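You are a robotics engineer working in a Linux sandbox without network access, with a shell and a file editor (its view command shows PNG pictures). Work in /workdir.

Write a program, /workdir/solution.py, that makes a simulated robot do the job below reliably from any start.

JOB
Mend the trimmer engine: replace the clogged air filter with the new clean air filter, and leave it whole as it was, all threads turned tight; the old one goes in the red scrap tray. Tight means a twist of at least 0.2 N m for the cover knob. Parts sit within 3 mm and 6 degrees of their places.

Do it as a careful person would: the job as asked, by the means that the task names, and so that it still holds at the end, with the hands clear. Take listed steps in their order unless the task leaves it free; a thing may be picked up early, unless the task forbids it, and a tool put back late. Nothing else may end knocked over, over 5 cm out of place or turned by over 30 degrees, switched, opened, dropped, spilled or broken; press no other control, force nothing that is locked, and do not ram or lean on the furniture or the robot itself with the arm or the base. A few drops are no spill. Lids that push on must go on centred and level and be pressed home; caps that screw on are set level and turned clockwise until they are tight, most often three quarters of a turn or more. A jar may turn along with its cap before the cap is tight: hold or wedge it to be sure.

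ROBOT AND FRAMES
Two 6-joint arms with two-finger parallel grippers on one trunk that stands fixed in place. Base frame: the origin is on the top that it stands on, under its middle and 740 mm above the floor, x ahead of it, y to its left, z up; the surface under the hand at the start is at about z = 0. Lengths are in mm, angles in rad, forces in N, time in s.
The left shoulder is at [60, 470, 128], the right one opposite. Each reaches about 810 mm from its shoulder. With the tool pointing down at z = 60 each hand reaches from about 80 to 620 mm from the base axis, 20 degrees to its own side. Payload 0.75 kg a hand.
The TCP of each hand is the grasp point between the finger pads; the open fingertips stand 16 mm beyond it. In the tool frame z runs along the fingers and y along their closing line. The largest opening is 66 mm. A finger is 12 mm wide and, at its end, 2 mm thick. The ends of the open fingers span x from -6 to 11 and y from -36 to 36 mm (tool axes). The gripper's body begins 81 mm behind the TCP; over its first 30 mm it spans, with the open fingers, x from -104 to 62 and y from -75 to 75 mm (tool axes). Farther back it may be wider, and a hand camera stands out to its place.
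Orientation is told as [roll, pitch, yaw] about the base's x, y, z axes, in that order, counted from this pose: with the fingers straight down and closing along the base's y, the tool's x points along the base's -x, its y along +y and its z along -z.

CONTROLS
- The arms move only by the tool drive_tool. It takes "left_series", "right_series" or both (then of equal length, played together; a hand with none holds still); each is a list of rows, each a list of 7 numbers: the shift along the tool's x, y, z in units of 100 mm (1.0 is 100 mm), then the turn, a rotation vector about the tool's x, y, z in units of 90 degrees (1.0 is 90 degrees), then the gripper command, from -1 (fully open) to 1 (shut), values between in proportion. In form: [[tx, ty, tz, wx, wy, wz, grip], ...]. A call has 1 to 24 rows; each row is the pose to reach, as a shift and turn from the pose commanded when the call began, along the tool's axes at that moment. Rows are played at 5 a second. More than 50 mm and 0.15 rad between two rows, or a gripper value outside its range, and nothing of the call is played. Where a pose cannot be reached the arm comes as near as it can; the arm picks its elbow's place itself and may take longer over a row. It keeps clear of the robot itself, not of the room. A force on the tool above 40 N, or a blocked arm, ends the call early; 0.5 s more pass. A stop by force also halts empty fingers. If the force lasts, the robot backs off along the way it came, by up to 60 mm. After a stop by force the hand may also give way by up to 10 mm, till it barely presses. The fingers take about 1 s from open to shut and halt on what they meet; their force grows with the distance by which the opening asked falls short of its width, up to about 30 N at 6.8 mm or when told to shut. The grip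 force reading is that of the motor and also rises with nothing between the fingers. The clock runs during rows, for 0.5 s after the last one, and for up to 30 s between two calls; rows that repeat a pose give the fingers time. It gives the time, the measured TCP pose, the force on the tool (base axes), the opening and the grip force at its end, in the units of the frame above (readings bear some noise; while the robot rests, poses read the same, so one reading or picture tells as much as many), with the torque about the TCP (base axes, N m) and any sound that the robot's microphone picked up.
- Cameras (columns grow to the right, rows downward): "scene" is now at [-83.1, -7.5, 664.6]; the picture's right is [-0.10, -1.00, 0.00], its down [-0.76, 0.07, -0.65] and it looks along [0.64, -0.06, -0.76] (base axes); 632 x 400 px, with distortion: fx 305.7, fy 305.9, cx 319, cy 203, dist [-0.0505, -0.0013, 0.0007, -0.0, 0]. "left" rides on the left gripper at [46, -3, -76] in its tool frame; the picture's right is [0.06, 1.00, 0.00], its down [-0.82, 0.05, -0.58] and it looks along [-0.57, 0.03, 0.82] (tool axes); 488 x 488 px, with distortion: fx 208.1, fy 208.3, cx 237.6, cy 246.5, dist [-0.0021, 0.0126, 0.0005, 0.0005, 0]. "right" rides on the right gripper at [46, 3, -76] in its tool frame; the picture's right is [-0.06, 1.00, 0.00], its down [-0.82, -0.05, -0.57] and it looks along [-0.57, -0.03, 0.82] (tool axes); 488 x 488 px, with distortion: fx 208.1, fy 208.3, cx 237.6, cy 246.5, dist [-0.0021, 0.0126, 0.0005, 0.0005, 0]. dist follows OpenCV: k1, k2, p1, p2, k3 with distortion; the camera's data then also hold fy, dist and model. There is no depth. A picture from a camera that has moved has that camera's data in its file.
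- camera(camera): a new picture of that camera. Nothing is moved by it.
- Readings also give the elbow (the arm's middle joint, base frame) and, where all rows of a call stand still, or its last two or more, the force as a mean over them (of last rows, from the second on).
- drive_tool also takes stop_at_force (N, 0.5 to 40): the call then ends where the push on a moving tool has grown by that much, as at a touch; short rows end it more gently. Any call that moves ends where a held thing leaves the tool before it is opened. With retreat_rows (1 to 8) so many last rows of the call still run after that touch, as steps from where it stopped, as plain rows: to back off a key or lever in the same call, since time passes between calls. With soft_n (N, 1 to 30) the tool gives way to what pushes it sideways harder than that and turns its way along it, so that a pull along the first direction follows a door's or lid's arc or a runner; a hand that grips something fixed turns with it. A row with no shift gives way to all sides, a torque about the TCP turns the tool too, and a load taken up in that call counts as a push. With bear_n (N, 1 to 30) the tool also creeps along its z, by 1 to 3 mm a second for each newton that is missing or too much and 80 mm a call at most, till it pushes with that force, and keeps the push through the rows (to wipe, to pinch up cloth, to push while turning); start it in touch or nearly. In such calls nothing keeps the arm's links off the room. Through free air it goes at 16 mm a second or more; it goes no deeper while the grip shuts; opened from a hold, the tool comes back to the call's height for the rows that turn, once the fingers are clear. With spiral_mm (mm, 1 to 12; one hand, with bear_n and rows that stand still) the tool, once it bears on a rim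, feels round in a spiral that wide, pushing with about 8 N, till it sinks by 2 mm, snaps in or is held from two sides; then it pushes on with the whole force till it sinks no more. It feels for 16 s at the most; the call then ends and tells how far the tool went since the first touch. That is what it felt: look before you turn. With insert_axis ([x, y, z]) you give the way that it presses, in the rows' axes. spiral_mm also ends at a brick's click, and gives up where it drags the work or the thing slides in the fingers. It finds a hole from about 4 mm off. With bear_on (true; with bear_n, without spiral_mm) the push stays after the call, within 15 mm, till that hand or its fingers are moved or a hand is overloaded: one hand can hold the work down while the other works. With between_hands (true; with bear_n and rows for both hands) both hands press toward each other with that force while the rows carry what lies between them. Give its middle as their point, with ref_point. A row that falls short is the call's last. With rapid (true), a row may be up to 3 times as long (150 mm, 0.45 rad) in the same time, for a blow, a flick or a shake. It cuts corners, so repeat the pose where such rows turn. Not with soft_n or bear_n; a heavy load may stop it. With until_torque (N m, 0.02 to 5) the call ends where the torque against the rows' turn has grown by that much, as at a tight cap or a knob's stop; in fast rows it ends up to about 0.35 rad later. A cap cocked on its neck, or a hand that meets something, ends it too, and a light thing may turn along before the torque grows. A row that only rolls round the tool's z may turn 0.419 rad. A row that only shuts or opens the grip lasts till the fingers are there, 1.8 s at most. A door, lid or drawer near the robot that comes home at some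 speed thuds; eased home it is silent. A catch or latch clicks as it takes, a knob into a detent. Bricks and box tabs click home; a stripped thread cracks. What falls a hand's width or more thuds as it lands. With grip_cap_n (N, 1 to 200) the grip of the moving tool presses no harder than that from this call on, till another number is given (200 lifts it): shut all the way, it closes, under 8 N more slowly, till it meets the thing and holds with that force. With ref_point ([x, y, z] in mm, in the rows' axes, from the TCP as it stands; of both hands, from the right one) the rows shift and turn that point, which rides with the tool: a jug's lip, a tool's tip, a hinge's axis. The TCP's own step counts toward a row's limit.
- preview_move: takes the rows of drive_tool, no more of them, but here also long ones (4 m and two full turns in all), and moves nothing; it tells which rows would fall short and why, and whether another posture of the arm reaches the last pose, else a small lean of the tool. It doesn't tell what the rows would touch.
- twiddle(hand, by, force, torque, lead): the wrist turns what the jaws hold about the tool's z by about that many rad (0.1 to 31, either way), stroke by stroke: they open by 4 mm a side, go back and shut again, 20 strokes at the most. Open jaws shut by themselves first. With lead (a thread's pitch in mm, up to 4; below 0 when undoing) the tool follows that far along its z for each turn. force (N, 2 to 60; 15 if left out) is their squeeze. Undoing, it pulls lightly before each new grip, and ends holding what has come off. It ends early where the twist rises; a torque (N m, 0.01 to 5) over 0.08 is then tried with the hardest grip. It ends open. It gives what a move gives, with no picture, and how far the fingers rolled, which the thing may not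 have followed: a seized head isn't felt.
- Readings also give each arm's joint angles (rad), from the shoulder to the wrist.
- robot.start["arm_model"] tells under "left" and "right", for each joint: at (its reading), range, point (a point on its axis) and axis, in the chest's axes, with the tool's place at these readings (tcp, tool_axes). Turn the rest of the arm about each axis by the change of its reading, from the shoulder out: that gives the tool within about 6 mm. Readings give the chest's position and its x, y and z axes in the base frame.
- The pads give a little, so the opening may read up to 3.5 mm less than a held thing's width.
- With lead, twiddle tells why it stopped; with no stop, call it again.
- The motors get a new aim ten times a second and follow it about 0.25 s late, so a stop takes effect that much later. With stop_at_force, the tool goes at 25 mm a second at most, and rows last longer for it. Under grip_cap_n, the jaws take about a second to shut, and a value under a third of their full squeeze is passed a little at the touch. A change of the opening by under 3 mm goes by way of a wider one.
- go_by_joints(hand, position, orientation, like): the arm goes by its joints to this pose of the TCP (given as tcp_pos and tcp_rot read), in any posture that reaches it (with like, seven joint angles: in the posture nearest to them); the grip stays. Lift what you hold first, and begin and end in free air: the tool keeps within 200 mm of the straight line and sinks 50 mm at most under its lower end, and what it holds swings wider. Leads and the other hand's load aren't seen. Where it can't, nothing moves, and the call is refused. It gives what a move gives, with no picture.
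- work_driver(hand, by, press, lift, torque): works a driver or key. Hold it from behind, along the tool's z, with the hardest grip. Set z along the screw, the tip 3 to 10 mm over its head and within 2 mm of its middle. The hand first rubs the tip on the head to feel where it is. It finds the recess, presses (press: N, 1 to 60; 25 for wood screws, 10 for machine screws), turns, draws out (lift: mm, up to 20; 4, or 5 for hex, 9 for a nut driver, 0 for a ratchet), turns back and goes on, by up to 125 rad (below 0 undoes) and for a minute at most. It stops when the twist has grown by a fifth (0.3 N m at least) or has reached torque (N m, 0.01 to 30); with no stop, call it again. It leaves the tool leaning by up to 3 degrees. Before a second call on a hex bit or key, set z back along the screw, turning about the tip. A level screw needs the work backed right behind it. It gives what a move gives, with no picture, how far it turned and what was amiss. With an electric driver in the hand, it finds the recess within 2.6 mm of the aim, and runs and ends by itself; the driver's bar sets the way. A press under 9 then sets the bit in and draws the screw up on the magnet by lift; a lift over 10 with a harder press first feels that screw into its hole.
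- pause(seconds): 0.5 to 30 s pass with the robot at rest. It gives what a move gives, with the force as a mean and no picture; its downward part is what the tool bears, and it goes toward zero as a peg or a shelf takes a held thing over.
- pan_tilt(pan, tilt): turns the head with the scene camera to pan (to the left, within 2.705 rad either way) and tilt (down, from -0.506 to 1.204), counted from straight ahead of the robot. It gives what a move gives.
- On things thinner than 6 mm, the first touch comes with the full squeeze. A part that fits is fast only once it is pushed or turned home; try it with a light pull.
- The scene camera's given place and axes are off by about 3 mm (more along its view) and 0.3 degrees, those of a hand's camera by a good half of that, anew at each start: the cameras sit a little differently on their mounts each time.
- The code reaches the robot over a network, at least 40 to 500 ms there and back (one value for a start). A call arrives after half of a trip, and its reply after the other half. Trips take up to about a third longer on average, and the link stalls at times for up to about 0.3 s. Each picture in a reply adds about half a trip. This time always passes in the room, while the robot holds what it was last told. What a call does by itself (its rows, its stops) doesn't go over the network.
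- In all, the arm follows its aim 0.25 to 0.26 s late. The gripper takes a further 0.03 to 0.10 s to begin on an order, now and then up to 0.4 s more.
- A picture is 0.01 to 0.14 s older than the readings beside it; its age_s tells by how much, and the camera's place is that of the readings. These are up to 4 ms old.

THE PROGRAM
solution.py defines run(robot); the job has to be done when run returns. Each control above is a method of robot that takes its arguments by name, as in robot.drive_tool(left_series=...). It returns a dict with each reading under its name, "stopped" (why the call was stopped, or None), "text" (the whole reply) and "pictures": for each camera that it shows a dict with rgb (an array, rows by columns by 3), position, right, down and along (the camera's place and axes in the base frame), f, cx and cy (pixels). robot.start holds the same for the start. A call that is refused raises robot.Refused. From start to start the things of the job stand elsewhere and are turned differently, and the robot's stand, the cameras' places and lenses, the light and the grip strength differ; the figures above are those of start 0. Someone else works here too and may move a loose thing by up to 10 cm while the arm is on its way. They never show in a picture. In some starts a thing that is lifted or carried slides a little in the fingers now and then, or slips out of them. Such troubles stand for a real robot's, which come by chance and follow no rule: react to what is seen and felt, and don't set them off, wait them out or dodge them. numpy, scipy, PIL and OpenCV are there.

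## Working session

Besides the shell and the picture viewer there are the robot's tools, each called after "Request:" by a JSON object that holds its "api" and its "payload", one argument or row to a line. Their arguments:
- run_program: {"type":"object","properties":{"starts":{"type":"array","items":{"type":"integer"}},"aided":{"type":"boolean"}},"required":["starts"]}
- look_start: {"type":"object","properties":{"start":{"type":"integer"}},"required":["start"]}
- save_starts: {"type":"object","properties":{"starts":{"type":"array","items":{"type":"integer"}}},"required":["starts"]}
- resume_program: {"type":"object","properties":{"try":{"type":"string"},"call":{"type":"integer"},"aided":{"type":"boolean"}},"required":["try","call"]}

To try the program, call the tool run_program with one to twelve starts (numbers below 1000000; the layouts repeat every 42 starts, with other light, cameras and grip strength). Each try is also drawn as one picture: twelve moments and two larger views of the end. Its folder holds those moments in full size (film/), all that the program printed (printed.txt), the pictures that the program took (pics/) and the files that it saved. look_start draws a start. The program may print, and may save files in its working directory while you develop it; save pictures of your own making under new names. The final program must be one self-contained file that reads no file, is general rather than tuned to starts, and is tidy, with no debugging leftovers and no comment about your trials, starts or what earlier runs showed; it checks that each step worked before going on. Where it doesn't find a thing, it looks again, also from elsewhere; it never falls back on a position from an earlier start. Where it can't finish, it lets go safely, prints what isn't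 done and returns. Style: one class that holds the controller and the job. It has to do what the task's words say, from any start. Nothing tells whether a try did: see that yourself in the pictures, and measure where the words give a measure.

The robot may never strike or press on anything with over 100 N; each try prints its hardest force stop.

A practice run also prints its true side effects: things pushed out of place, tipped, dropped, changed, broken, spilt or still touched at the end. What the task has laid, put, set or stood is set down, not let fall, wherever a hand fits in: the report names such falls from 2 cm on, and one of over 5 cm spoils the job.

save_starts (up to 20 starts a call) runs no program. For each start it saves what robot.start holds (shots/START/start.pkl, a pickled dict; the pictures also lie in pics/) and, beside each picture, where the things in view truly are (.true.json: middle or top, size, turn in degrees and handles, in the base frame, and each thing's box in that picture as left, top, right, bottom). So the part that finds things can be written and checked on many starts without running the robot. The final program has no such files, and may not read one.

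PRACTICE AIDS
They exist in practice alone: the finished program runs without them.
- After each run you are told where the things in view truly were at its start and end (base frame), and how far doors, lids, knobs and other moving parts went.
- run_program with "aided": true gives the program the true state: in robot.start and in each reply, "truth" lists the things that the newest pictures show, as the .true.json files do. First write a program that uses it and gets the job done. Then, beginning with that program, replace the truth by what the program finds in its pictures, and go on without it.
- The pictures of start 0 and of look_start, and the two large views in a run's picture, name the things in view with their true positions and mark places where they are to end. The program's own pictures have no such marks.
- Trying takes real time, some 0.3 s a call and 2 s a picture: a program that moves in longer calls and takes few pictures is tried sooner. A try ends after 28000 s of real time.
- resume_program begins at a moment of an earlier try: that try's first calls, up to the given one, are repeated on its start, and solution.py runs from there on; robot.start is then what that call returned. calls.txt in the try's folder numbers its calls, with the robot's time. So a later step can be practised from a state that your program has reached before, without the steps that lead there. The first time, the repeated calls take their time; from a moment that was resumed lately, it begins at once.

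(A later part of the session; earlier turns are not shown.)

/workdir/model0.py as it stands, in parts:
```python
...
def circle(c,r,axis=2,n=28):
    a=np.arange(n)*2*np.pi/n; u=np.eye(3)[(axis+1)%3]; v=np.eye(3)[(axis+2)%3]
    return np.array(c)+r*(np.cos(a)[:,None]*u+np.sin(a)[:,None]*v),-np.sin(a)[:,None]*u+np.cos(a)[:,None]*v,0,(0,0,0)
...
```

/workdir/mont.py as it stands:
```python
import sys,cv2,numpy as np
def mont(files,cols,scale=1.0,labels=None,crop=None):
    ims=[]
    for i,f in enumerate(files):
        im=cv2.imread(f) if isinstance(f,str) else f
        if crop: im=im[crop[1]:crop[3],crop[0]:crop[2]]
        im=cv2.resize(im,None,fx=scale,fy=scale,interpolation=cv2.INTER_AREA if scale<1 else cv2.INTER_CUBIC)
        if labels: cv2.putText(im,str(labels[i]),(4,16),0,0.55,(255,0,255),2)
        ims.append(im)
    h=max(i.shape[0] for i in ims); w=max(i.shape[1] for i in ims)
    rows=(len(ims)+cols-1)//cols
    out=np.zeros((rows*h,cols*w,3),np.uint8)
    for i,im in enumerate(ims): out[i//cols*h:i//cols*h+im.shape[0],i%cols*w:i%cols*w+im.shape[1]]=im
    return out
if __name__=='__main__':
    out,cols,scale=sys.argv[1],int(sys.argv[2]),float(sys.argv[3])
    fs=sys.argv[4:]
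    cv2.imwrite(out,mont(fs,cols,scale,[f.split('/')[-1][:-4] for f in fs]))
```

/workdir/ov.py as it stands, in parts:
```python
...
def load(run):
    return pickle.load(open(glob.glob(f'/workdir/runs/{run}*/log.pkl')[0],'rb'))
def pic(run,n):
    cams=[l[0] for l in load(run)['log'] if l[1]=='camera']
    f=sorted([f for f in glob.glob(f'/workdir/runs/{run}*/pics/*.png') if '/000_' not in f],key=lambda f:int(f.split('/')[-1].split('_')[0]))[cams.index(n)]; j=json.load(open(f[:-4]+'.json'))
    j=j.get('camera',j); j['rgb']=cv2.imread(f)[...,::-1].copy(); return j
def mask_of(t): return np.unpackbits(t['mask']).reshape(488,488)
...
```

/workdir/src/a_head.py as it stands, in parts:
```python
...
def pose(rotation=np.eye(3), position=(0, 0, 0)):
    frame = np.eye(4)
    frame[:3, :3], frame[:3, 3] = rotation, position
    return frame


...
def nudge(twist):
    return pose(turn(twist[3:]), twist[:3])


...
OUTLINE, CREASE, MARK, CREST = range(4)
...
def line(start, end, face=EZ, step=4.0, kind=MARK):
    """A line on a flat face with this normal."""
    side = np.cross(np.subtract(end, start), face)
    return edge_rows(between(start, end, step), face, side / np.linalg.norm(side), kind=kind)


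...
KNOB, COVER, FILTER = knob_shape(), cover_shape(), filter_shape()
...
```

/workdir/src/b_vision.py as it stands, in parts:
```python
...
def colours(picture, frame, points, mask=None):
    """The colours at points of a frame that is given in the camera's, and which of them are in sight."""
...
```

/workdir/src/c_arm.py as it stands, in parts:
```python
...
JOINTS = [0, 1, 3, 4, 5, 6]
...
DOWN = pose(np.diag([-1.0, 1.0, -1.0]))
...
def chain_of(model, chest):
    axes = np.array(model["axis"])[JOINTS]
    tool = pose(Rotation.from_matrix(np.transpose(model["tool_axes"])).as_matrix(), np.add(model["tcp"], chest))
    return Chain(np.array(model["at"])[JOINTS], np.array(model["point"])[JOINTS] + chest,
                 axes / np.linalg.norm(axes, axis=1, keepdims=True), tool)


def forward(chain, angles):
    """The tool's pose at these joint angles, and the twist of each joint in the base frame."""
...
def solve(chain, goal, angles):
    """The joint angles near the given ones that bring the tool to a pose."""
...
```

```bash
cd /workdir; cat > sl.py <<'EOF'
from ov import *
def tool_of(r,s): return pose(Rotation.from_euler('xyz',r[s+'_tcp_rot']).as_matrix(),r[s+'_tcp_pos'])@DOWN
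def rows_of(run,start):
    st=pickle.load(open(f'shots/{start}/start.pkl','rb')); out=[]
    ch={s:chain_of(st['arm_model'][s],st['chest position']) for s in('left','right')}
    cmd={s:tool_of(st,s) for s in ch}; ok={s:True for s in ch}
    q=lambda r,s: solve(ch[s],tool_of(r,s),np.array(r[s+'_joint angles'])[JOINTS])
    last={s:q(st,s) for s in ch}; lastc=dict(last)
    for n,c,a,r in load(run)['log']:
        if c!='drive_tool': continue
        s='left' if 'left_series' in a else 'right'; rows=np.array(a[s+'_series']); qq=q(r,s)
        P=[cmd[s]@nudge(np.r_[w[:3]*100,w[3:6]*np.pi/2]) for w in rows]
        cmd[s]=P[-1]
        if r['stopped']:
            cmd[s]=tool_of(r,s); ok[s]='now the measured' in r['stopped']
        qc=solve(ch[s],cmd[s],qq); T,tw=forward(ch[s],qq); p=T[:3,3]; F=np.array(r[s+'_wrist_force']); M=np.array(r[s+'_moment'])
        tau=(tw[:3].T@F+tw[3:].T@np.cross(p,F))/1000+tw[3:].T@M
        qp=solve(ch[s],P[-2],qc) if len(P)>1 else lastc[s]
        out.append(dict(run=run,n=n,s=s,ok=ok[s],stopped=bool(r['stopped']),slack=qc-qq,tau=tau,q=qq,dq=qq-last[s],vel=qc-qp,p=p,w=r[s+'_width'],rows=len(rows),err=p-cmd[s][:3,3],F=F))
        last[s]=qq; lastc[s]=qc
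    return out
if __name__=='__main__':
    D=sum([rows_of(r,s) for r,s in(('013_start0',0),('014_start0',0),('014_start6',6),('016_start6',6),('017_start6',6))],[])
    pickle.dump(D,open('sl.pkl','wb'))
    for run in('014_start0','017_start6'):
      for s in('left','right'):
        E=[d for d in D if d['ok'] and not d['stopped'] and d['s']==s and d['run']==run]; S=np.array([d['slack'] for d in E])*1000; T=np.array([d['tau'] for d in E]); print(run,s,len(E))
        for j in range(6):
            k,b=np.polyfit(T[:,j],S[:,j],1); print('  j',j,'mrad/Nm %.2f b %.1f res %.2f'%(k,b,np.std(S[:,j]-k*T[:,j]-b)),'slack pct',np.percentile(S[:,j],[2,15,50,85,98]))
EOF
python3 sl.py
```

```text
014_start0 left 59
  j 0 mrad/Nm -0.83 b 0.2 res 2.27 slack pct [-3.35 -2.31  0.1   2.05  4.52]
  j 1 mrad/Nm -1.31 b -7.7 res 9.72 slack pct [-21.86 -18.18 -14.21   3.37  10.11]
  j 2 mrad/Nm -2.60 b -0.8 res 4.13 slack pct [-16.36 -11.57   0.6    7.19  10.74]
  j 3 mrad/Nm -8.00 b 4.3 res 3.79 slack pct [-8.24  1.78  5.43  7.76  8.78]
  j 4 mrad/Nm 0.78 b -0.2 res 4.80 slack pct [-11.26  -4.48  -0.94   4.38   7.23]
  j 5 mrad/Nm -79.34 b -1.1 res 4.74 slack pct [-8.58 -6.5  -0.58  4.83 10.8 ]
014_start0 right 8
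  j 0 mrad/Nm -9.10 b 3.4 res 9.05 slack pct [-4.02 -3.33 -2.06 16.86 19.75]
  j 1 mrad/Nm 2.01 b -2.3 res 7.28 slack pct [-12.06  -9.41  -4.47   1.29  11.5 ]
  j 2 mrad/Nm -0.55 b 2.5 res 12.80 slack pct [-18.57  -4.03   1.3   18.38  21.98]
  j 3 mrad/Nm 15.68 b 2.2 res 10.10 slack pct [-15.74 -11.04   6.71  11.24  11.57]
  j 4 mrad/Nm -1.19 b -2.1 res 8.27 slack pct [-15.18 -13.66   0.76   6.33   8.  ]
  j 5 mrad/Nm -16.79 b 2.0 res 7.12 slack pct [-4.94 -3.56 -1.72 11.56 14.66]
017_start6 left 84
  j 0 mrad/Nm -10.27 b 0.7 res 3.90 slack pct [-5.68 -3.85 -0.65  3.02 17.76]
  j 1 mrad/Nm -0.92 b -3.6 res 9.96 slack pct [-23.23 -17.56  -1.48   3.99  13.57]
  j 2 mrad/Nm -1.86 b -2.9 res 7.12 slack pct [-20.89 -11.88  -2.49   5.02  10.14]
  j 3 mrad/Nm -6.97 b 0.9 res 4.38 slack pct [-13.1   -3.54   1.51   4.72   7.3 ]
  j 4 mrad/Nm -0.85 b -1.4 res 8.24 slack pct [-18.26  -9.88  -1.86   5.39  15.9 ]
  j 5 mrad/Nm -181.99 b -2.3 res 10.14 slack pct [-91.24 -71.27  -2.45   6.09  10.72]
017_start6 right 17
  j 0 mrad/Nm -3.20 b 4.1 res 3.54 slack pct [ 0.72  0.83  3.47  6.75 13.29]
  j 1 mrad/Nm -3.12 b -11.4 res 13.65 slack pct [-31.23 -29.37  -8.76   2.71   6.23]
  j 2 mrad/Nm -1.18 b 5.1 res 7.70 slack pct [-10.88  -0.08   6.04  14.79  17.22]
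  j 3 mrad/Nm -6.63 b -2.9 res 4.42 slack pct [-11.4   -6.98  -2.54   2.25   4.  ]
  j 4 mrad/Nm 0.18 b -4.0 res 4.51 slack pct [-10.59  -8.7   -5.19   1.7    3.7 ]
  j 5 mrad/Nm -10.46 b 1.7 res 4.51 slack pct [-7.1  -2.61  1.92  5.77  9.17]
```

```bash
cd /workdir; python3 - <<'EOF'
import pickle,numpy as np
np.set_printoptions(precision=1,suppress=True,linewidth=220,formatter={'float':lambda x:'%6.1f'%x})
D=pickle.load(open('sl.pkl','rb'))
for d in [d for d in D if d['run']=='017_start6' and d['s']=='left' and d['n']<127 and not 30<d['n']<80]:
    print('%3d'%d['n'],'%2d'%d['rows'],'S' if d['stopped'] else ' ',d['slack']*1000,'tau',d['tau']*[1,1,1,10,10,10],'dq',np.clip(d['dq']*1000,-99,99),'z%.0f'%d['p'][2])
EOF
```

```text
  1 14   [  12.9   -1.0    1.4   -8.4    1.9   12.1] tau [  -0.2   -0.2   -1.7   -2.0  -10.3    0.4] dq [ -99.0  -99.0   99.0   11.2  -99.0  -99.0] z310
  9  8   [   6.7   11.5  -13.5  -13.5   -3.2    1.1] tau [  -0.2    0.4    2.4   -0.6   15.3    0.2] dq [  99.0   99.0   99.0   -8.9  -99.0  -99.0] z129
 11 20   [   3.4    5.7   -9.3   -4.0    5.6   -3.4] tau [  -0.2    1.0    3.0   -1.7   17.9   -0.1] dq [  99.0   99.0  -99.0   15.6   99.0  -99.0] z228
 12  8   [   1.0   15.3  -18.7   -1.4    9.9   -3.9] tau [  -0.3    1.8    3.2   -0.8   27.0   -0.0] dq [  99.0   99.0  -99.0  -11.0   99.0  -99.0] z270
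 14  3   [  -5.2  -24.0   12.4    7.1   -7.4   -3.7] tau [   0.3   -0.5   -3.7    1.1  -33.0    0.1] dq [ -29.7  -91.0   99.0   28.5  -99.0  -36.1] z222
 16  1   [  -3.9  -20.9   -4.4    5.8   -1.3   -2.0] tau [  -0.0    0.8   -1.0   -0.3  -13.8    0.3] dq [  -5.2  -13.1   -1.9    6.9    6.8   -3.2] z229
 18  6   [   1.7  -23.0   10.0    1.2   -5.0    0.4] tau [  -0.1   -0.5   -3.7    0.9  -30.6    0.1] dq [  -0.4  -13.2   99.0    3.9  -99.0    4.7] z200
 20  1   [   2.0  -19.3    2.4    2.7    1.6   -0.8] tau [  -0.1   -0.8   -4.0    1.5  -31.1   -0.1] dq [  -0.3   -3.7    7.6   -1.5   -6.6    1.2] z200
 21 14   [  -0.1  -16.3   -0.7    5.2    3.7    8.8] tau [  -0.1    0.7   -2.3   -1.6  -24.7   -0.1] dq [   1.8   -2.9    3.0   -1.7   -2.1   99.0] z200
 22  2   [  -0.2   -1.7  -19.0    5.1   16.2    4.8] tau [  -0.3    2.6    3.6   -2.4   16.6   -0.1] dq [   0.1    0.2   -0.4    0.1   -0.0    4.1] z200
 23  1   [  -0.5   -3.2  -16.5    6.0   13.5    4.3] tau [   0.1    0.1    0.0    0.8   -1.7    0.2] dq [   0.4    1.6   -2.5   -0.9    2.7    0.4] z200
 24 14   [  -0.5   -2.3    1.8    1.6   -3.0   -9.4] tau [  -0.2    0.1    0.4   -0.7    3.3    0.0] dq [   0.3   -0.9  -18.2    3.6   16.5  -99.0] z206
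 26  1   [  -0.0    0.3    7.2   -5.5   -4.5   -4.1] tau [  -0.3   -1.4   -2.0   -0.1   -9.2    0.1] dq [  -0.2    0.5    4.8   -0.4   -6.9  -14.5] z204
 27  1   [  -0.8    0.5    6.6   -2.1   -8.3   -4.5] tau [  -0.3   -0.1    1.2   -1.1   11.8   -0.1] dq [   0.8   -0.2    0.6   -3.4    3.7    0.4] z204
 28 14   [  -2.5    1.2    7.3    1.2   -4.5    8.7] tau [   0.2   -4.7   -4.6    2.2  -13.5   -0.3] dq [   1.4   -0.6   -0.8   -2.6   -3.8   99.0] z205
 29  2   [  -3.0   -4.7  -12.3    2.2    5.5    5.8] tau [   0.4    5.0    5.2    1.0   18.3   -0.5] dq [   0.4    7.6  -12.6   -1.0   13.4    2.9] z205
 30  1   [  -3.2   -5.5  -11.0    2.7    4.1    5.6] tau [  -0.1    0.1    0.2   -0.4    0.5   -0.3] dq [   0.2    0.8   -1.3   -0.5    1.4    0.2] z205
 80  1   [  -1.1    0.7    0.7    1.5   -5.2   -3.0] tau [  -0.3    0.5    0.8   -1.9    2.1   -0.2] dq [   1.1   -0.7   -0.7   -1.6    5.3    3.0] z22
 81  4   [   0.6  -20.9   -3.5    0.7   -4.2   -2.6] tau [  -0.1    1.7    1.0   -0.9   -1.8    0.0] dq [  -1.6  -37.7  -39.4    1.2   94.4   -1.3] z49
 83  1   [   0.1  -20.0   -4.9    2.5    0.5   -3.6] tau [  -0.1   -0.3   -1.4   -1.4   -8.0   -0.4] dq [   0.4   -1.0    1.4   -1.8   -4.6    1.0] z49
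 84  5   [   0.5  -17.0  -11.1    2.8    3.3   -5.9] tau [  -0.4    1.9    0.8   -1.4   -5.0    0.5] dq [  -0.3  -57.3  -54.0    0.2   99.0    1.2] z88
 85  4   [  -0.8  -18.1   -4.3    2.0   -4.1    4.4] tau [   0.0    1.6    0.7   -0.7   -4.4   -0.0] dq [  -4.0  -99.0  -99.0    9.7   99.0   71.8] z205
 87  3   [   0.6    7.0   13.9    0.6  -14.8   -3.2] tau [   0.2   -0.9   -0.7    2.3    0.7    0.6] dq [   2.6   18.7   99.0   -5.0  -99.0   -5.9] z137
 89  2   [   0.5   11.1  -11.6   -1.9   -4.7   -5.5] tau [  -0.0    0.8    3.1   -1.4   19.8    0.2] dq [   0.4   99.0  -14.4    9.5  -91.1  -99.0] z98
 91  3   [  -1.2    8.5    5.5   -3.2   -7.4    2.3] tau [   0.2   -1.8   -1.3    1.2   -0.1   -0.1] dq [  -4.1   78.3   64.7   -5.5  -99.0   25.3] z47
 93  5   [   0.9    8.1    7.4    2.4   -7.5   -0.6] tau [   0.3   -1.4   -0.8    1.6    2.0   -0.1] dq [   2.7   43.2   21.2   -5.7  -67.1   20.1] z22
 94  1   [  -3.1   -9.1    7.4    2.7    1.1   -4.4] tau [   0.1   -0.0   -1.9    0.2  -13.4    0.1] dq [   0.0   -0.2    3.2    5.4   -0.3   -2.7] z22
 96  1   [  -1.5   -8.6    6.4    1.3   -3.7   -2.3] tau [  -0.2   -0.8   -1.9   -0.8   -9.0    0.2] dq [  -1.6   -0.5    1.0    1.4    4.8   -2.1] z22
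 97  7   [  -0.9  -20.5   -4.8    0.1   -1.9   -1.8] tau [  -0.2    2.1    1.0   -1.3   -3.9   -0.1] dq [  -0.7  -44.5  -44.9    1.2   97.0   -0.3] z53
 99  1   [  -5.1  -19.7   12.5    2.4   -5.1    3.4] tau [  -0.0    0.2   -2.9   -0.2  -22.5   -0.3] dq [  -1.0  -16.9    0.9   13.1   12.7   49.4] z60
101  4   [  -4.1    9.7    6.9   -5.0   -7.9    6.0] tau [  -0.2   -1.7   -1.3    0.4   -0.6    0.1] dq [  -3.5   20.6   43.1   -0.7  -69.4    6.2] z40
102 14 S [   0.0    0.0    0.0    0.0    0.0    0.0] tau [   0.5   -0.9   -0.8    2.9   -2.0    0.3] dq [  -1.5   31.6   17.0   -5.8  -51.8   14.8] z22
103  1   [  -1.0   -0.3    0.2    1.2    0.2    0.4] tau [   0.2    0.4    0.9    0.6    3.1   -0.2] dq [   1.0    0.3   -0.2   -1.2   -0.2   -0.4] z22
104  4   [  -0.2  -15.0  -10.3   -0.6    2.8    3.6] tau [   0.0    1.8    0.6   -0.4   -5.0   -0.1] dq [  -0.8  -43.8  -32.2    1.4   87.2    0.5] z49
106 16   [  -4.0   -8.5   -2.0    8.5    0.3    2.8] tau [  -0.3   -1.2   -2.7   -0.1  -18.9   -0.5] dq [  99.0   99.0  -99.0  -21.3   99.0   99.0] z241
108  3   [  -6.5  -24.6    7.6   10.9   -8.1   -7.2] tau [   0.4   -0.7   -3.9    1.4  -30.3   -0.1] dq [  -4.6  -26.4   99.0   11.1  -99.0    2.6] z189
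110  1   [  -4.3  -21.7    0.3    9.6   -0.8   -6.9] tau [  -0.1   -0.2   -3.2   -0.0  -26.7   -0.1] dq [  -5.2  -18.1    9.1    4.3  -11.4   -5.4] z195
112  6   [   0.3    2.6   -0.8    8.4    3.5   -1.9] tau [   0.2   -1.4   -1.9    0.5   -7.5    0.1] dq [   0.9   -5.8   91.9   -7.4  -91.5   -5.1] z170
113  1   [   0.4    7.3   -9.1   11.3    0.4    2.7] tau [   0.2    0.8    3.4   -0.7   24.3    0.0] dq [   1.3    1.2   -5.8    3.4   12.4    3.5] z171
115  1   [   0.7    7.4   -5.1   10.3   -1.8    4.0] tau [   0.1   -0.0    1.5   -0.7   14.8   -0.3] dq [  -0.2    4.2   -4.4    3.9   -8.0   -0.2] z170
117  1   [   0.2    5.7    5.6    5.2   -0.0    4.4] tau [  -0.0   -1.8   -1.3    1.2   -3.0   -0.1] dq [   1.0    1.3    5.3   -3.4    6.5    0.7] z168
119  1   [  -0.8    4.1    6.2    6.0    1.6    1.5] tau [   0.1   -3.3   -3.9   -0.3  -13.6    0.5] dq [   1.0    1.6   -0.6   -0.8   -1.6    3.0] z168
120 12   [  -1.0   10.7  -19.1    4.8    7.5   -2.1] tau [   0.3    1.3    3.4    0.1   23.8   -0.3] dq [  -0.6   10.5  -99.0    1.3   99.0    3.5] z223
122 20   [   0.9   15.4   -1.7    3.8    1.3    3.5] tau [   0.4   -0.6   -0.8    3.9    0.4    0.3] dq [ -99.0  -99.0   99.0    1.9  -99.0  -99.0] z172
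123  4   [   0.6   20.0   -1.9    3.0   -2.7   -0.4] tau [  -0.1   -0.5   -0.8   -0.8   -0.4   -0.1] dq [   3.7   99.0   99.0    2.2  -99.0   10.4] z63
125  4   [   5.2    6.3    4.8    4.1   -0.8    1.8] tau [  -0.1   -0.8   -0.7   -0.1    1.9    0.2] dq [   1.5   77.2   22.5   -4.9  -77.1  -13.4] z37
126 11 S [   0.0    0.0    0.0    0.0    0.0    0.0] tau [  -0.1    0.0    0.1   -0.0   -2.7    0.3] dq [   2.9   22.4   15.6    0.8  -43.7    2.0] z27
```

```bash
cd /workdir; cat > sl2.py <<'EOF'
import pickle,numpy as np,cv2,sys
D=pickle.load(open('sl.pkl','rb'))
im=np.full((900,1500,3),255,np.uint8); runs=sorted({d['run'] for d in D}); first={r:min([d['n'] for d in D if d['run']==r and d['stopped']]+[999]) for r in runs}
for d in D:
    if d['stopped']: continue
    exact=d['n']<first[d['run']] or d['s']=='right'
    r=np.hypot(d['p'][0]-60,d['p'][1]-(470 if d['s']=='left' else -470))
    for j in range(6):
        if abs(d['dq'][j])>0.015 and d['vel'][j]*d['dq'][j]>0 and abs(d['vel'][j])>0.004:
            x=int(j%3*500+(r-150)*1.0); y=int(j//3*450+225-d['slack'][j]*7000)
            col=(0,0,255) if d['dq'][j]>0 else (255,0,0)
            if 'start0' in d['run']: cv2.circle(im,(x,y),4,col,-1 if exact else 1)
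            else: cv2.rectangle(im,(x-4,y-4),(x+4,y+4),col,-1 if exact else 1)
            if d['s']=='right': cv2.circle(im,(x,y),8,(0,150,0),1)
for j in range(6):
    for v in(-20,-10,0,10,20): y=j//3*450+225-7*v; cv2.line(im,(j%3*500,y),(j%3*500+480,y),(0,0,0) if v==0 else (200,200,200)); cv2.putText(im,str(v),(j%3*500,y),0,.4,(0,0,0))
    cv2.putText(im,'j%d'%j,(j%3*500+30,j//3*450+20),0,.7,(0,0,0))
cv2.imwrite('v/a.png',im)
EOF
rm -f v/a.png; python3 sl2.py
```

```text
(no output)
```

View /workdir/v/a.png

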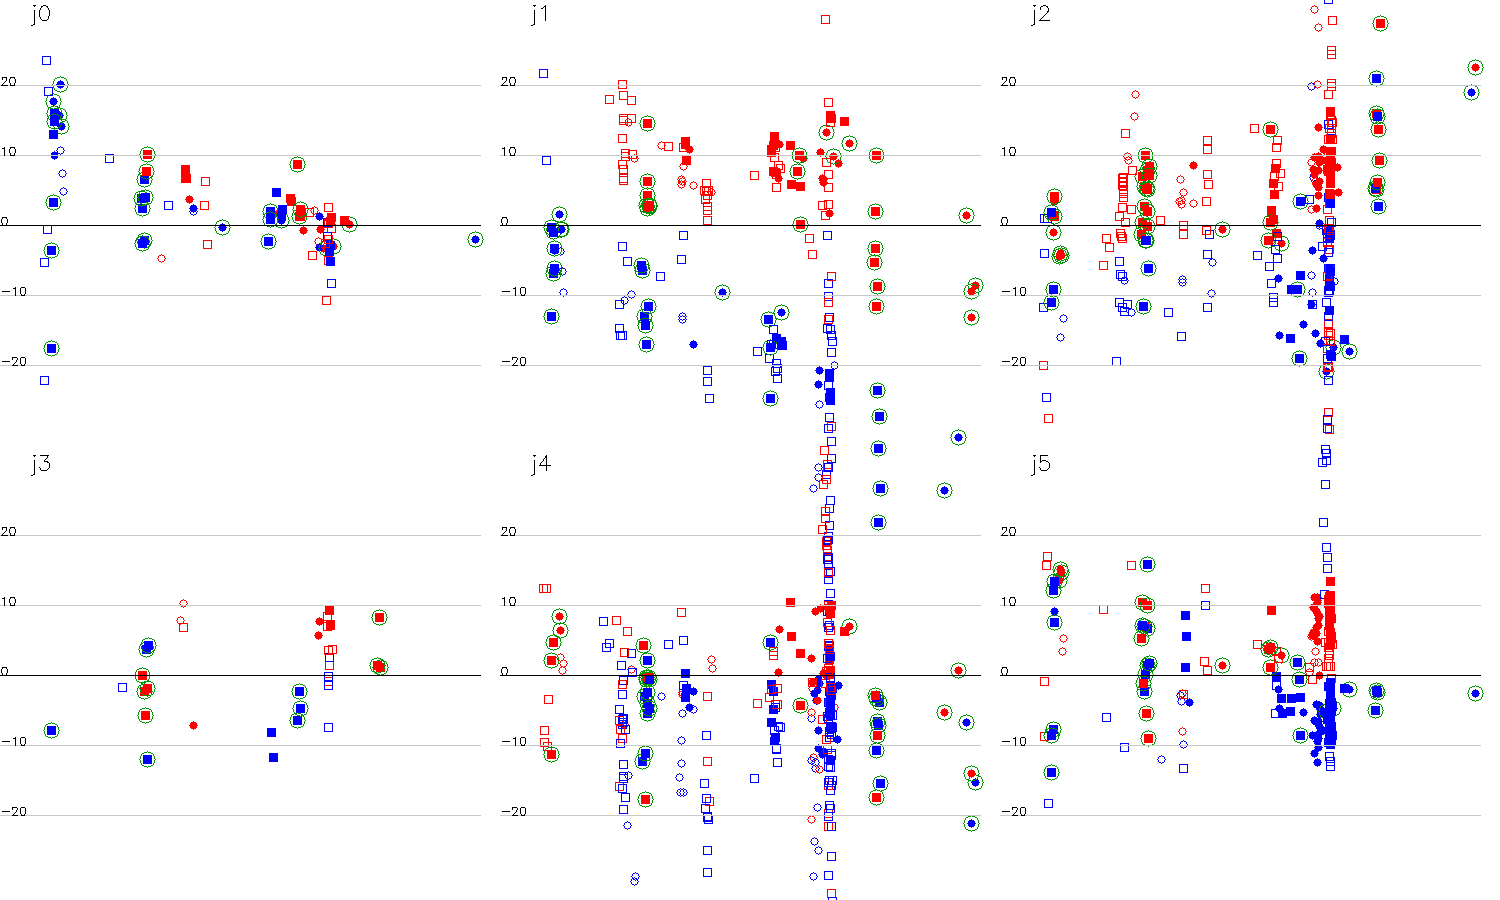

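```bash
cd /workdir; cat mock.py; python3 - <<'EOF'
from ov import *
# crest colours of both filters
for run,ns in(('014_start0',(104,111,118,122)),('017_start6',range(130,183))):
    for t in load(run)['traces']:
        if t['n'] in ns and t['name'] in('old','new') and t['n']%3==0:
            c=pic(run,t['n']); P=FILTER.edges[FILTER.edges[:,10]==CREST][:,:3]
            v,k=colours(c,t['fit'][0],P,mask_of(t)); print(run,t['n'],t['name'],t['owner'],np.median(v[k],0),np.median(v[k]/v[k].sum(1,keepdims=True),0), np.median(c['rgb'].reshape(-1,3),0))
EOF
```

```text
# kinematic mock: perfect arm, perfect sight; tests planning and the flow only
exec(''.join(open(f'src/{n}.py').read() for n in('a_head','b_vision','c_arm','d_job')))
import pickle,sys,time; from kin import truth
np.set_printoptions(precision=1,suppress=True,linewidth=200)
def leaf(c):
    C=camera_pose(c); return C@spot_fits(c,C,LEAFLET,(450,0,0),(150,500),np.radians(np.arange(-125,-54,5)))[0].frame
class Robot:
    class Refused(Exception): pass
    def __init__(s,n):
        s.start=pickle.load(open(f'shots/{n}/start.pkl','rb')); s.r=dict(s.start); s.t=0; s.calls=0; s.worst=(99,None); s.m=None
        s.ch={h:chain_of(s.start['arm_model'][h],s.start['chest position']) for h in SIDES}; s.q={h:np.array(s.start[h+'_joint angles'])[JOINTS] for h in SIDES}; s.c=dict(s.q)
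    def drive_tool(s,**k):
        h='left' if 'left_series' in k else 'right'; rows=np.array(k[h+'_series']); assert 1<=len(rows)<=24
        C=forward(s.ch[h],s.c[h])[0]; prev=C; stop=None; m=s.m; tools=[]
        for r in rows:
            G=C@nudge(np.r_[r[:3]*100,r[3:6]*np.pi/2]); t=twist_of(inverse(prev)@G); prev=G
            assert np.linalg.norm(t[:3])<50 and (np.linalg.norm(t[3:])<.15 or (abs(r[:5]).max()==0 and abs(t[5])<.419)),t
            s.c[h]=solve(s.ch[h],G,s.c[h]); e=twist_of(inverse(G)@forward(s.ch[h],s.c[h])[0]); c=s.c[h]
            if abs(e[:3]).max()>.5 or c[2]<.22 or c[2]>3.05 or c[4]>2.15 or abs(c[5])>2.85 or c[1]>1.2 or abs(c[3])>2.5 or c[4]<.15: print('   LIMIT',h,(c*10),e[:3],G[:3,3])
            s.q[h]=s.q[h].clip(c-STICKING,c+STICKING); s.t+=.2; tools.append(forward(s.ch[h],s.q[h])[0])
            n=m.held(h)
            if n and 'stop_at_force' in k:
                f=tools[-1]@m.within[n]; on=np.hypot(*(f[:2,3]-m.frame('engine')[:2,3]))<10
                if f[2,3]<((SEAT+PARTS[n].seat+7*(n=='knob')) if on else PARTS[n].height+m.floor(f)): stop='force'; s.c[h]=s.q[h]; break
        tools=np.array(tools)
        if m.scenery:
            near=np.hypot(*(tools[:,:2,3]-m.frame('engine')[:2,3]).T)<25
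            if (~near).any():
                O=[o for o in m.obstacles(*PARTS) if o[1] is not TRAY_BULK]; n=m.held(h); body=HAND if not n else np.vstack([HAND,carry(m.within[n],lattice(*bulk_of(PARTS[n])[0]))])
                cl=clearance(tools[~near],m.shoulder[h],O,body); 
                if cl.min()<s.worst[0]: s.worst=(round(float(cl.min())),h,n,tools[~near][cl.argmin(),:3,3].round())
        s.t+=.8; s.calls+=1; T=forward(s.ch[h],s.q[h])[0]; w=33*(1-rows[-1,6])
        if w==0: w=PARTS[m.held(h) or m.target].width
        q=np.zeros(7); q[JOINTS]=s.q[h]
        s.r=dict(s.r,**{h+'_tcp_pos':T[:3,3],h+'_tcp_rot':Rotation.from_matrix((T@DOWN)[:3,:3]).as_euler('xyz'),h+'_joint angles':q,h+'_width':w,'stopped':stop,'time':s.t}); return s.r
class Mock(Mechanic):
    def __init__(s,n):
        r=Robot(n); r.m=s; super().__init__(r); s.T=truth(n); s.turned=0; s.pics=0; s.notes=[]
    def take_stock(s):
        for h in SIDES: s.rest(h); s.mount[h]=np.eye(4)
        T=s.T; U=lambda n,z:upright(*T[n]['centre'][:2],z,np.radians(T[n]['yaw']))
        s.suppose('engine',U('cover knob',SEAT)); s.suppose('tray',U('red scrap tray',0) if 'red scrap tray' in T else upright(270,-280))
        s.scenery=[(U('blue spares tray',0),TRAY_BULK),(U('engine leaflet',0)@upright(0,-96.5) if 'engine leaflet' in T else leaf(s.robot.start['pictures']['scene']),LEAFLET_BULK)]
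        s.suppose('new',U('clean air filter',22)); s.visit('new',s.frame('new'))
    def look(s,side,*names): s.pics+=1; return {'engine',*names,s.held(side)}
    def close_on(s,side,name): s.target=name; super().close_on(side,name)
    def knob_is_loose(s,side):
        if s.owner['knob']!='engine': return False
        s.turned+=s.last; return s.turned>8
    def spin(s,side,a,*x,**k): s.last=a; return super().spin(side,a,*x,**k)
    def tighten_knob(s): pass
    def plan(s,name,*a,**k):
        t=time.time(); o=super().plan(name,*a,**k); s.notes.append(f"{name[0]}{o[0][0].upper()}{'' if np.hypot(*o[1][:2,2])<.05 else '%.2f'%np.hypot(*o[1][:2,2])}>{o[2][0,3]:.0f},{o[2][1,3]:.0f}"+(f'({time.time()-t:.0f}s)' if time.time()-t>2 else '')); return o
if __name__=='__main__':
    for n in map(int,sys.argv[1:]):
        m=Mock(n); m.mend(); st=m.stroke(); print(n,st[0][0],st[1],'%.1f'%(st[3]-st[2]),*m.notes,'t%.0f'%m.robot.t,m.pics,m.robot.worst,flush=True)
017_start6 159 old table [76. 60. 45.] [0.42 0.33 0.25] [122.  72.  58.]
017_start6 162 new table [221.5 218.  202. ] [0.34 0.34 0.32] [74. 97. 98.]
017_start6 168 new left [205.  201.5 185.5] [0.35 0.34 0.31] [59. 72. 86.]
017_start6 171 new left [247. 246. 242.] [0.34 0.33 0.33] [89. 92. 76.]
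017_start6 177 new left [238. 234. 224.] [0.34 0.34 0.32] [88. 87. 68.]
```

```bash
cd /workdir && ls && wc -l src/*.py && cat src/a_head.py
```

```text
V.pkl
V2.pkl
V3.pkl
V3b.pkl
V4.pkl
V5.pkl
__pycache__
an1.py
an10.py
an11.py
an12.py
an13.py
an14.py
an2.py
an3.py
an4.py
an5.py
an6.py
an7.py
an8.py
an9.py
b1.py
b2.py
ba0.py
ba1.py
ba2.py
base.py
build.sh
bun.py
data0.py
data1.py
dev.py
exp1.py
exp2.py
exp3.py
exp4.py
fing.py
fing2.py
fing3.py
kin.py
mock.py
model0.py
model1.py
model2.py
mont.py
o0
o1
ov.py
par.pkl
par2.pkl
pics
poses0.pkl
res.py
runs
shots
sl.pkl
sl.py
sl2.py
solution.py
src
start0
t1.py
t2.py
t3.py
t4.py
tab.py
v
vis0.py
vis1.py
vis2.py
zoom.py
  260 src/a_head.py
  263 src/b_vision.py
  138 src/c_arm.py
  734 src/d_job.py
   25 src/x1.py
  113 src/z_debug.py
 1533 total
"""Replaces the air filter of the trimmer engine and puts the clogged one in the scrap tray.

Things are found by laying wire models of them onto the pictures. Since the hands are not
quite where the joints say, every look through a hand's camera also corrects a running
estimate of that arm's joint offsets. Lengths are in mm and angles in rad.
"""
from collections import namedtuple
from itertools import product

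import cv2
import numpy as np
from scipy.spatial.transform import Rotation

EX, EY, EZ = np.eye(3)


# Frames

def turn(vector):
    return Rotation.from_rotvec(vector).as_matrix()


def pose(rotation=np.eye(3), position=(0, 0, 0)):
    frame = np.eye(4)
    frame[:3, :3], frame[:3, 3] = rotation, position
    return frame


def upright(x=0.0, y=0.0, z=0.0, yaw=0.0):
    return pose(turn(yaw * EZ), (x, y, z))


def heading(frame):
    return np.arctan2(frame[..., 1, 0] - frame[..., 0, 1], frame[..., 0, 0] + frame[..., 1, 1])


def inverse(frame):
    return pose(frame[:3, :3].T, -frame[:3, :3].T @ frame[:3, 3])


def carry(frame, points):
    return np.asarray(points, float) @ frame[:3, :3].T + frame[:3, 3]


def nudge(twist):
    return pose(turn(twist[3:]), twist[:3])


def twist_of(frame):
    return np.r_[frame[:3, 3], Rotation.from_matrix(frame[:3, :3]).as_rotvec()]


def twist_map(frame):
    """The matrix that takes a small twist from a frame's own axes to those it is given in."""
    rotation = frame[:3, :3]
    return np.block([[rotation, np.cross(np.eye(3), frame[:3, 3]) @ rotation], [np.zeros((3, 3)), rotation]])


def variances(*deviations):
    return np.diag(np.square(deviations))


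def wrapped(angle, period=2 * np.pi):
    return (angle + period / 2) % period - period / 2


# Wire models. An edge sample holds its point, the normals of the two faces that meet there,
# the radius that rounds them off, and its kind.

OUTLINE, CREASE, MARK, CREST = range(4)
Shape = namedtuple("Shape", "edges solids")


def edge_rows(points, face_a, face_b, radius=0.0, kind=OUTLINE):
    rows = np.zeros((len(points), 11))
    rows[:, :3], rows[:, 3:6], rows[:, 6:9], rows[:, 9], rows[:, 10] = points, face_a, face_b, radius, kind
    return rows


def placed(edges, frame):
    rows = edges.copy()
    rows[:, :9] = (edges[:, :9].reshape(-1, 3) @ frame[:3, :3].T).reshape(-1, 9)
    rows[:, :3] += frame[:3, 3]
    return rows


def between(start, end, step):
    start, end = np.array(start, float), np.array(end, float)
    count = max(2, int(np.linalg.norm(end - start) / step + 0.37))
    return start + (np.arange(count)[:, None] + 0.5) / count * (end - start)


def block(low, high, radius=0.0, kind=OUTLINE, step=4.5, posts=False, bottom=True):
    """The level edges of a box, and with posts the upright ones too."""
    rows = []
    for along, sign_a, sign_b in product(range(2 + posts), (-1, 1), (-1, 1)):
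        a, b = sign_a * np.eye(3)[(along + 1) % 3], sign_b * np.eye(3)[(along + 2) % 3]
        if bottom or (a + b)[2] >= 0:
            start = np.where(a + b > 0, np.subtract(high, radius), np.add(low, radius))
            end = start.copy()
            end[along] = high[along] - radius
            rows.append(edge_rows(between(start, end, step), a, b, radius, kind))
    return np.vstack(rows)


def rim(centre, radius, face, count=24, kind=OUTLINE):
    """The round edge of a flat face with this normal."""
    first = np.roll(np.abs(face), 1)
    angles = 2 * np.pi * (np.arange(count)[:, None] + 0.5) / count
    out = np.cos(angles) * first + np.sin(angles) * np.cross(face, first)
    return edge_rows(np.array(centre) + radius * out, face, out, kind=kind)


def rod(start, end, radius, step=4.5):
    """The outline of a cylinder that lies along one of the axes."""
    along = int(np.argmax(np.abs(np.subtract(end, start))))
    a, b = np.eye(3)[(along + 1) % 3], np.eye(3)[(along + 2) % 3]
    points = between(start, end, step)
    return np.vstack([edge_rows(points, i * a, j * b, radius) for i, j in product((-1, 1), (-1, 1))])


def line(start, end, face=EZ, step=4.0, kind=MARK):
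    """A line on a flat face with this normal."""
    side = np.cross(np.subtract(end, start), face)
    return edge_rows(between(start, end, step), face, side / np.linalg.norm(side), kind=kind)


def shape(edges, solids=(), origin=0.0):
    """A shape from its edges and the boxes that hide what lies behind them."""
    return Shape(placed(np.vstack(edges), upright(z=-origin)),
                 np.array(solids, float).reshape(-1, 2, 3) - origin * EZ)


def lattice(low, high, step=20):
    """Points that fill a box."""
    axes = [np.linspace(a, b, int(np.ceil((b - a) / step)) + 1) for a, b in zip(low, high)]
    return np.stack(np.meshgrid(*axes), -1).reshape(-1, 3)


SEAT = 138.0
STUD = 49.0
PLEAT = 4.825


def engine_shape():
    """The bare engine. Its origin is the foot of the stud, and x points to the cylinder."""
    label = [(70.7, -16, 184.1), (118.3, -16, 184.1), (118.3, 3.8, 184.1), (70.7, 3.8, 184.1)]
    fuel_cap = np.vstack([rim((0, 0, 0), 17.4, EZ), rim((0, 0, -12.7), 17.4, -EZ),
                          rod((0, 0, -12.7), (0, 0, 0), 17.4)])
    edges = [line(label[i - 1], label[i]) for i in range(4)] + [
        placed(fuel_cap, pose(turn(0.81 * EX), (102.4, -70.1, 58.7))),
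        block((58.2, -28.3, 164), (128.9, 68.6, 183.6), 8.2),
        block((-37.4, -62.9, 0), (141.5, 74.5, 9.8), step=8),
        block((-35, -66.8, 8.2), (142.8, 78.9, 55.9), 16.2, step=6),
        block((-30.9, -48.2, 111.6), (30.9, 48.2, SEAT), 3.1),
        rod((126, -42.1, 135), (164, -42.1, 135), 6.9),
        rod((20, 5.8, 91.5), (115, 5.8, 91.5), 40, 5),
        rod((-64.5, 5.8, 91.5), (-47.5, 5.8, 91.5), 14.8),
        rim((-64.5, 5.8, 91.5), 14.8, -EX, 20),
        rod((0, 0, 160), (0, 0, SEAT + STUD - 1), 3.1, 2.5)]
    solids = [((60.7, -25.8, 166.5), (126.4, 66.1, 181.1)), ((60.2, -28.3, 110), (128.9, 74.6, 163)),
              ((92.4, -75.1, 40), (112.4, -58.1, 54.7)), ((-34, -65.8, 24.4), (141.8, 77.9, 39.7)),
              ((-29, -60.8, 10.8), (136.8, 72.9, 49.9)), ((-25, -22.2, 63.5), (160, 33.8, 119.5)),
              ((-25, -32.2, 81.5), (160, 43.8, 101.5)), ((125, -46.2, 66.5), (160, 57.8, 116.5)),
              ((-64, -4.6, 81.1), (-20, 16.2, 101.9)), ((-40, -16.2, 71.5), (-20, 27.8, 111.5)),
              ((-29.8, -47.1, 112.6), (29.8, 47.1, 137))]
    return shape(edges, solids, SEAT)


def knob_shape():
    """Like the other parts, the knob has its origin in the middle of its top."""
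    radii = np.array([17.0 if lobe == "1" else 14.2 for lobe in "00100110011001110111011100110011"])
    angles = np.arange(32) * np.pi / 16
    corners = radii[:, None] * np.c_[np.cos(angles), np.sin(angles), np.zeros(32)]
    sides = np.roll(corners, -1, 0) - corners
    out = np.cross(sides, EZ) / np.linalg.norm(sides, axis=1, keepdims=True)
    edges = [edge_rows(corners + share * sides + z * EZ, face, out)
             for share in (0.3, 0.7) for z, face in ((-1.3, EZ), (-13.8, -EZ))]
    return shape(edges, [((-10, -10, -20), (10, 10, -2.5)), ((-13.5, -4.5, -13.8), (13.5, 4.5, -2.5)),
                         ((-4.5, -13.5, -13.8), (4.5, 13.5, -2.5))])


def cover_shape():
    body, ridge = ((-30, -47, -38), (30, 47, -11.3)), ((-20, -36, -11.3), (20, 36, 0))
    return shape([block(*body, kind=CREASE, step=4, posts=True), block(*ridge, kind=CREASE, step=4, bottom=False),
                  rim((0, 0, 0), 4, EZ, 16, MARK)], [body, ridge])


def filter_shape():
    edges = [rim((0, 0, 0), radius, EZ, kind=MARK) for radius in (4.35, 6.8)]
    for pleat in range(-7, 8):
        y, depths = PLEAT * pleat, (1.3, 2.6) if abs(pleat) < 7 else (1.5, 4, 7, 10)
        for start, end in [(-20.5, 20.5)] if abs(pleat) > 1 else [(-20.5, -9), (9, 20.5)]:
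            edges.append(line((start, y, -0.4), (end, y, -0.4), step=7, kind=CREST))
        for i, j in product((-1, 1), (-1, 1)):
            points = [(21.05 * i, y + j * (0.5 + 0.17 * depth), -depth) for depth in depths]
            edges.append(edge_rows(points, i * EX, (0, 0.986 * j, 0.168)))
    return shape(edges, [((-20.5, -33.3, -21.5), (20.5, 33.3, -0.8))])


def far_filter_shape():
    """The filter from so far off that its pleats run together."""
    return shape([block((-22, -35, -20), (22, 35, 0), step=5, posts=True), rim((0, 0, 0), 7, EZ, 12, MARK),
                  block((-22, -37.7, -22), (22, 37.7, -20), step=10)], [((-22, -35, -22), (22, 35, 0))])


def tray_shape():
    side = np.vstack([edge_rows(between((73.5, -66, 11.5), (73.5, 66, 11.5), 7), EZ, EX),
                      edge_rows(between((69.5, -66, 0), (69.5, 66, 0), 7), -EZ, EX)])
    return shape([placed(side, upright(yaw=quarter * np.pi / 2)) for quarter in range(4)])


def leaflet_shape():
    """The leaflet, which leans back along y from the middle of its foot."""
    edges = [line((-210, y, 0), (210, y, 0), step=12) for y in (0, 138, 268, 300)]
    edges += [line((x, 0, 0), (x, 300 if abs(x) > 100 else 268, 0), step=12) for x in (-210, -68, 68, 210)]
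    return shape([placed(np.vstack(edges), pose(turn(1.054 * EX)))])


def fingers_shape(opening):
    """The edges of the fingers' inner faces, in the tool's frame."""
    strokes = [((8.7, 15.7), (-1.6, 15.9), 2), ((-1.6, 15.9), (-13.6, -55), 3.3), ((4.4, -6.1), (-5.7, -58), 3.3),
               ((4.4, -6.1), (15.3, -47), 3.3), ((8.7, 15.7), (22.2, -42), 4)]
    return shape([line((a[0], side * opening / 2, a[1]), (b[0], side * opening / 2, b[1]), -side * EY, step)
                  for side in (-1, 1) for a, b, step in strokes])


def assembly(shapes, frames):
    """One shape made of several; the boxes of each are moved along with its origin."""
    return Shape(np.vstack([placed(part.edges, frame) for part, frame in zip(shapes, frames)]),
                 np.vstack([part.solids + frame[:3, 3] for part, frame in zip(shapes, frames)]))


# A part: its shape; the shapes and shifts to try once it is roughly found; its half sizes and height; the
# height of its top over the stud's foot; how far over its seat its hole meets the stud; the width where it
# is gripped; the height of the TCP over its top; the squeeze in N; and the turn that maps it on itself.
Part = namedtuple("Part", "label shape guises half height seat entry width hold squeeze period")
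KNOB, COVER, FILTER = knob_shape(), cover_shape(), filter_shape()
LOBES = [(assembly([KNOB], [upright(yaw=step * np.pi / 16)]), 0) for step in range(32)]
PLEATS = [(FILTER, PLEAT * step) for step in range(-2, 3)]
PARTS = {"knob": Part("knob", KNOB, LOBES, (17, 17), 20, 58, 11, 32, 1, 25, np.pi / 4),
         "cover": Part("cover", COVER, [(COVER, 0)], (30, 47), 38, 38, 24, 59, -11, 25, 2 * np.pi),
         "old": Part("clogged filter", FILTER, PLEATS, (23.5, 38.5), 22, 22, STUD, 44.5, 1.5, 20, np.pi),
         "new": Part("clean filter", FILTER, PLEATS, (23.5, 38.5), 22, 22, STUD, 44.5, 1.5, 20, np.pi)}
ENGINE, FAR_FILTER, TRAY, LEAFLET = engine_shape(), far_filter_shape(), tray_shape(), leaflet_shape()

# Boxes for the hands to keep clear of, each in its owner's frame, and points that fill a hand.
ENGINE_BULK = np.array([((-38, -68, 0), (144, 80, 57)), ((84, -84, 30), (120, -50, 73)),
                        ((-65, -36, 50), (115, 48, 133)), ((110, -52, 38), (171, 62, 146)),
                        ((-32, -49, 110), (32, 49, SEAT + 4)), ((50, -30, 110), (134, 80, 185)),
                        ((84, 18, 185), (106, 44, 198)), ((-4, -4, SEAT), (4, 4, SEAT + STUD))]) - SEAT * EZ
LEAFLET_BULK = np.array([((-212, 25 * k - 3, 0), (212, 195, 44 * k + 44)) for k in range(6)], float)
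TRAY_BULK = np.array([((-76, -76, 0), (76, 76, 12))], float)
ROBOT_BULK = np.array([((-45, -45, 0), (45, 45, 60)), ((-35, -28, 0), (25, 28, 105)),
                       ((-50, -18, 0), (14, 18, 200)), ((-100, -18, 0), (0, 18, 520)),
                       ((-200, 365, 0), (165, 575, 25)), ((-200, 395, 0), (135, 545, 160)),
                       ((-200, -575, 0), (165, -365, 25)), ((-200, -545, 0), (135, -395, 160))], float)
PALM = np.vstack([lattice((-104, -75, -135), (62, 75, -81), 28), lattice((-45, -45, -230), (45, 45, -135), 45)])
HAND = np.vstack([PALM, lattice((-16, -62, -81), (30, 62, -45), 25), lattice((-10, -48, -45), (20, 48, -15), 25),
                  lattice((-6, -36, -15), (11, 36, 16), 18)])
```

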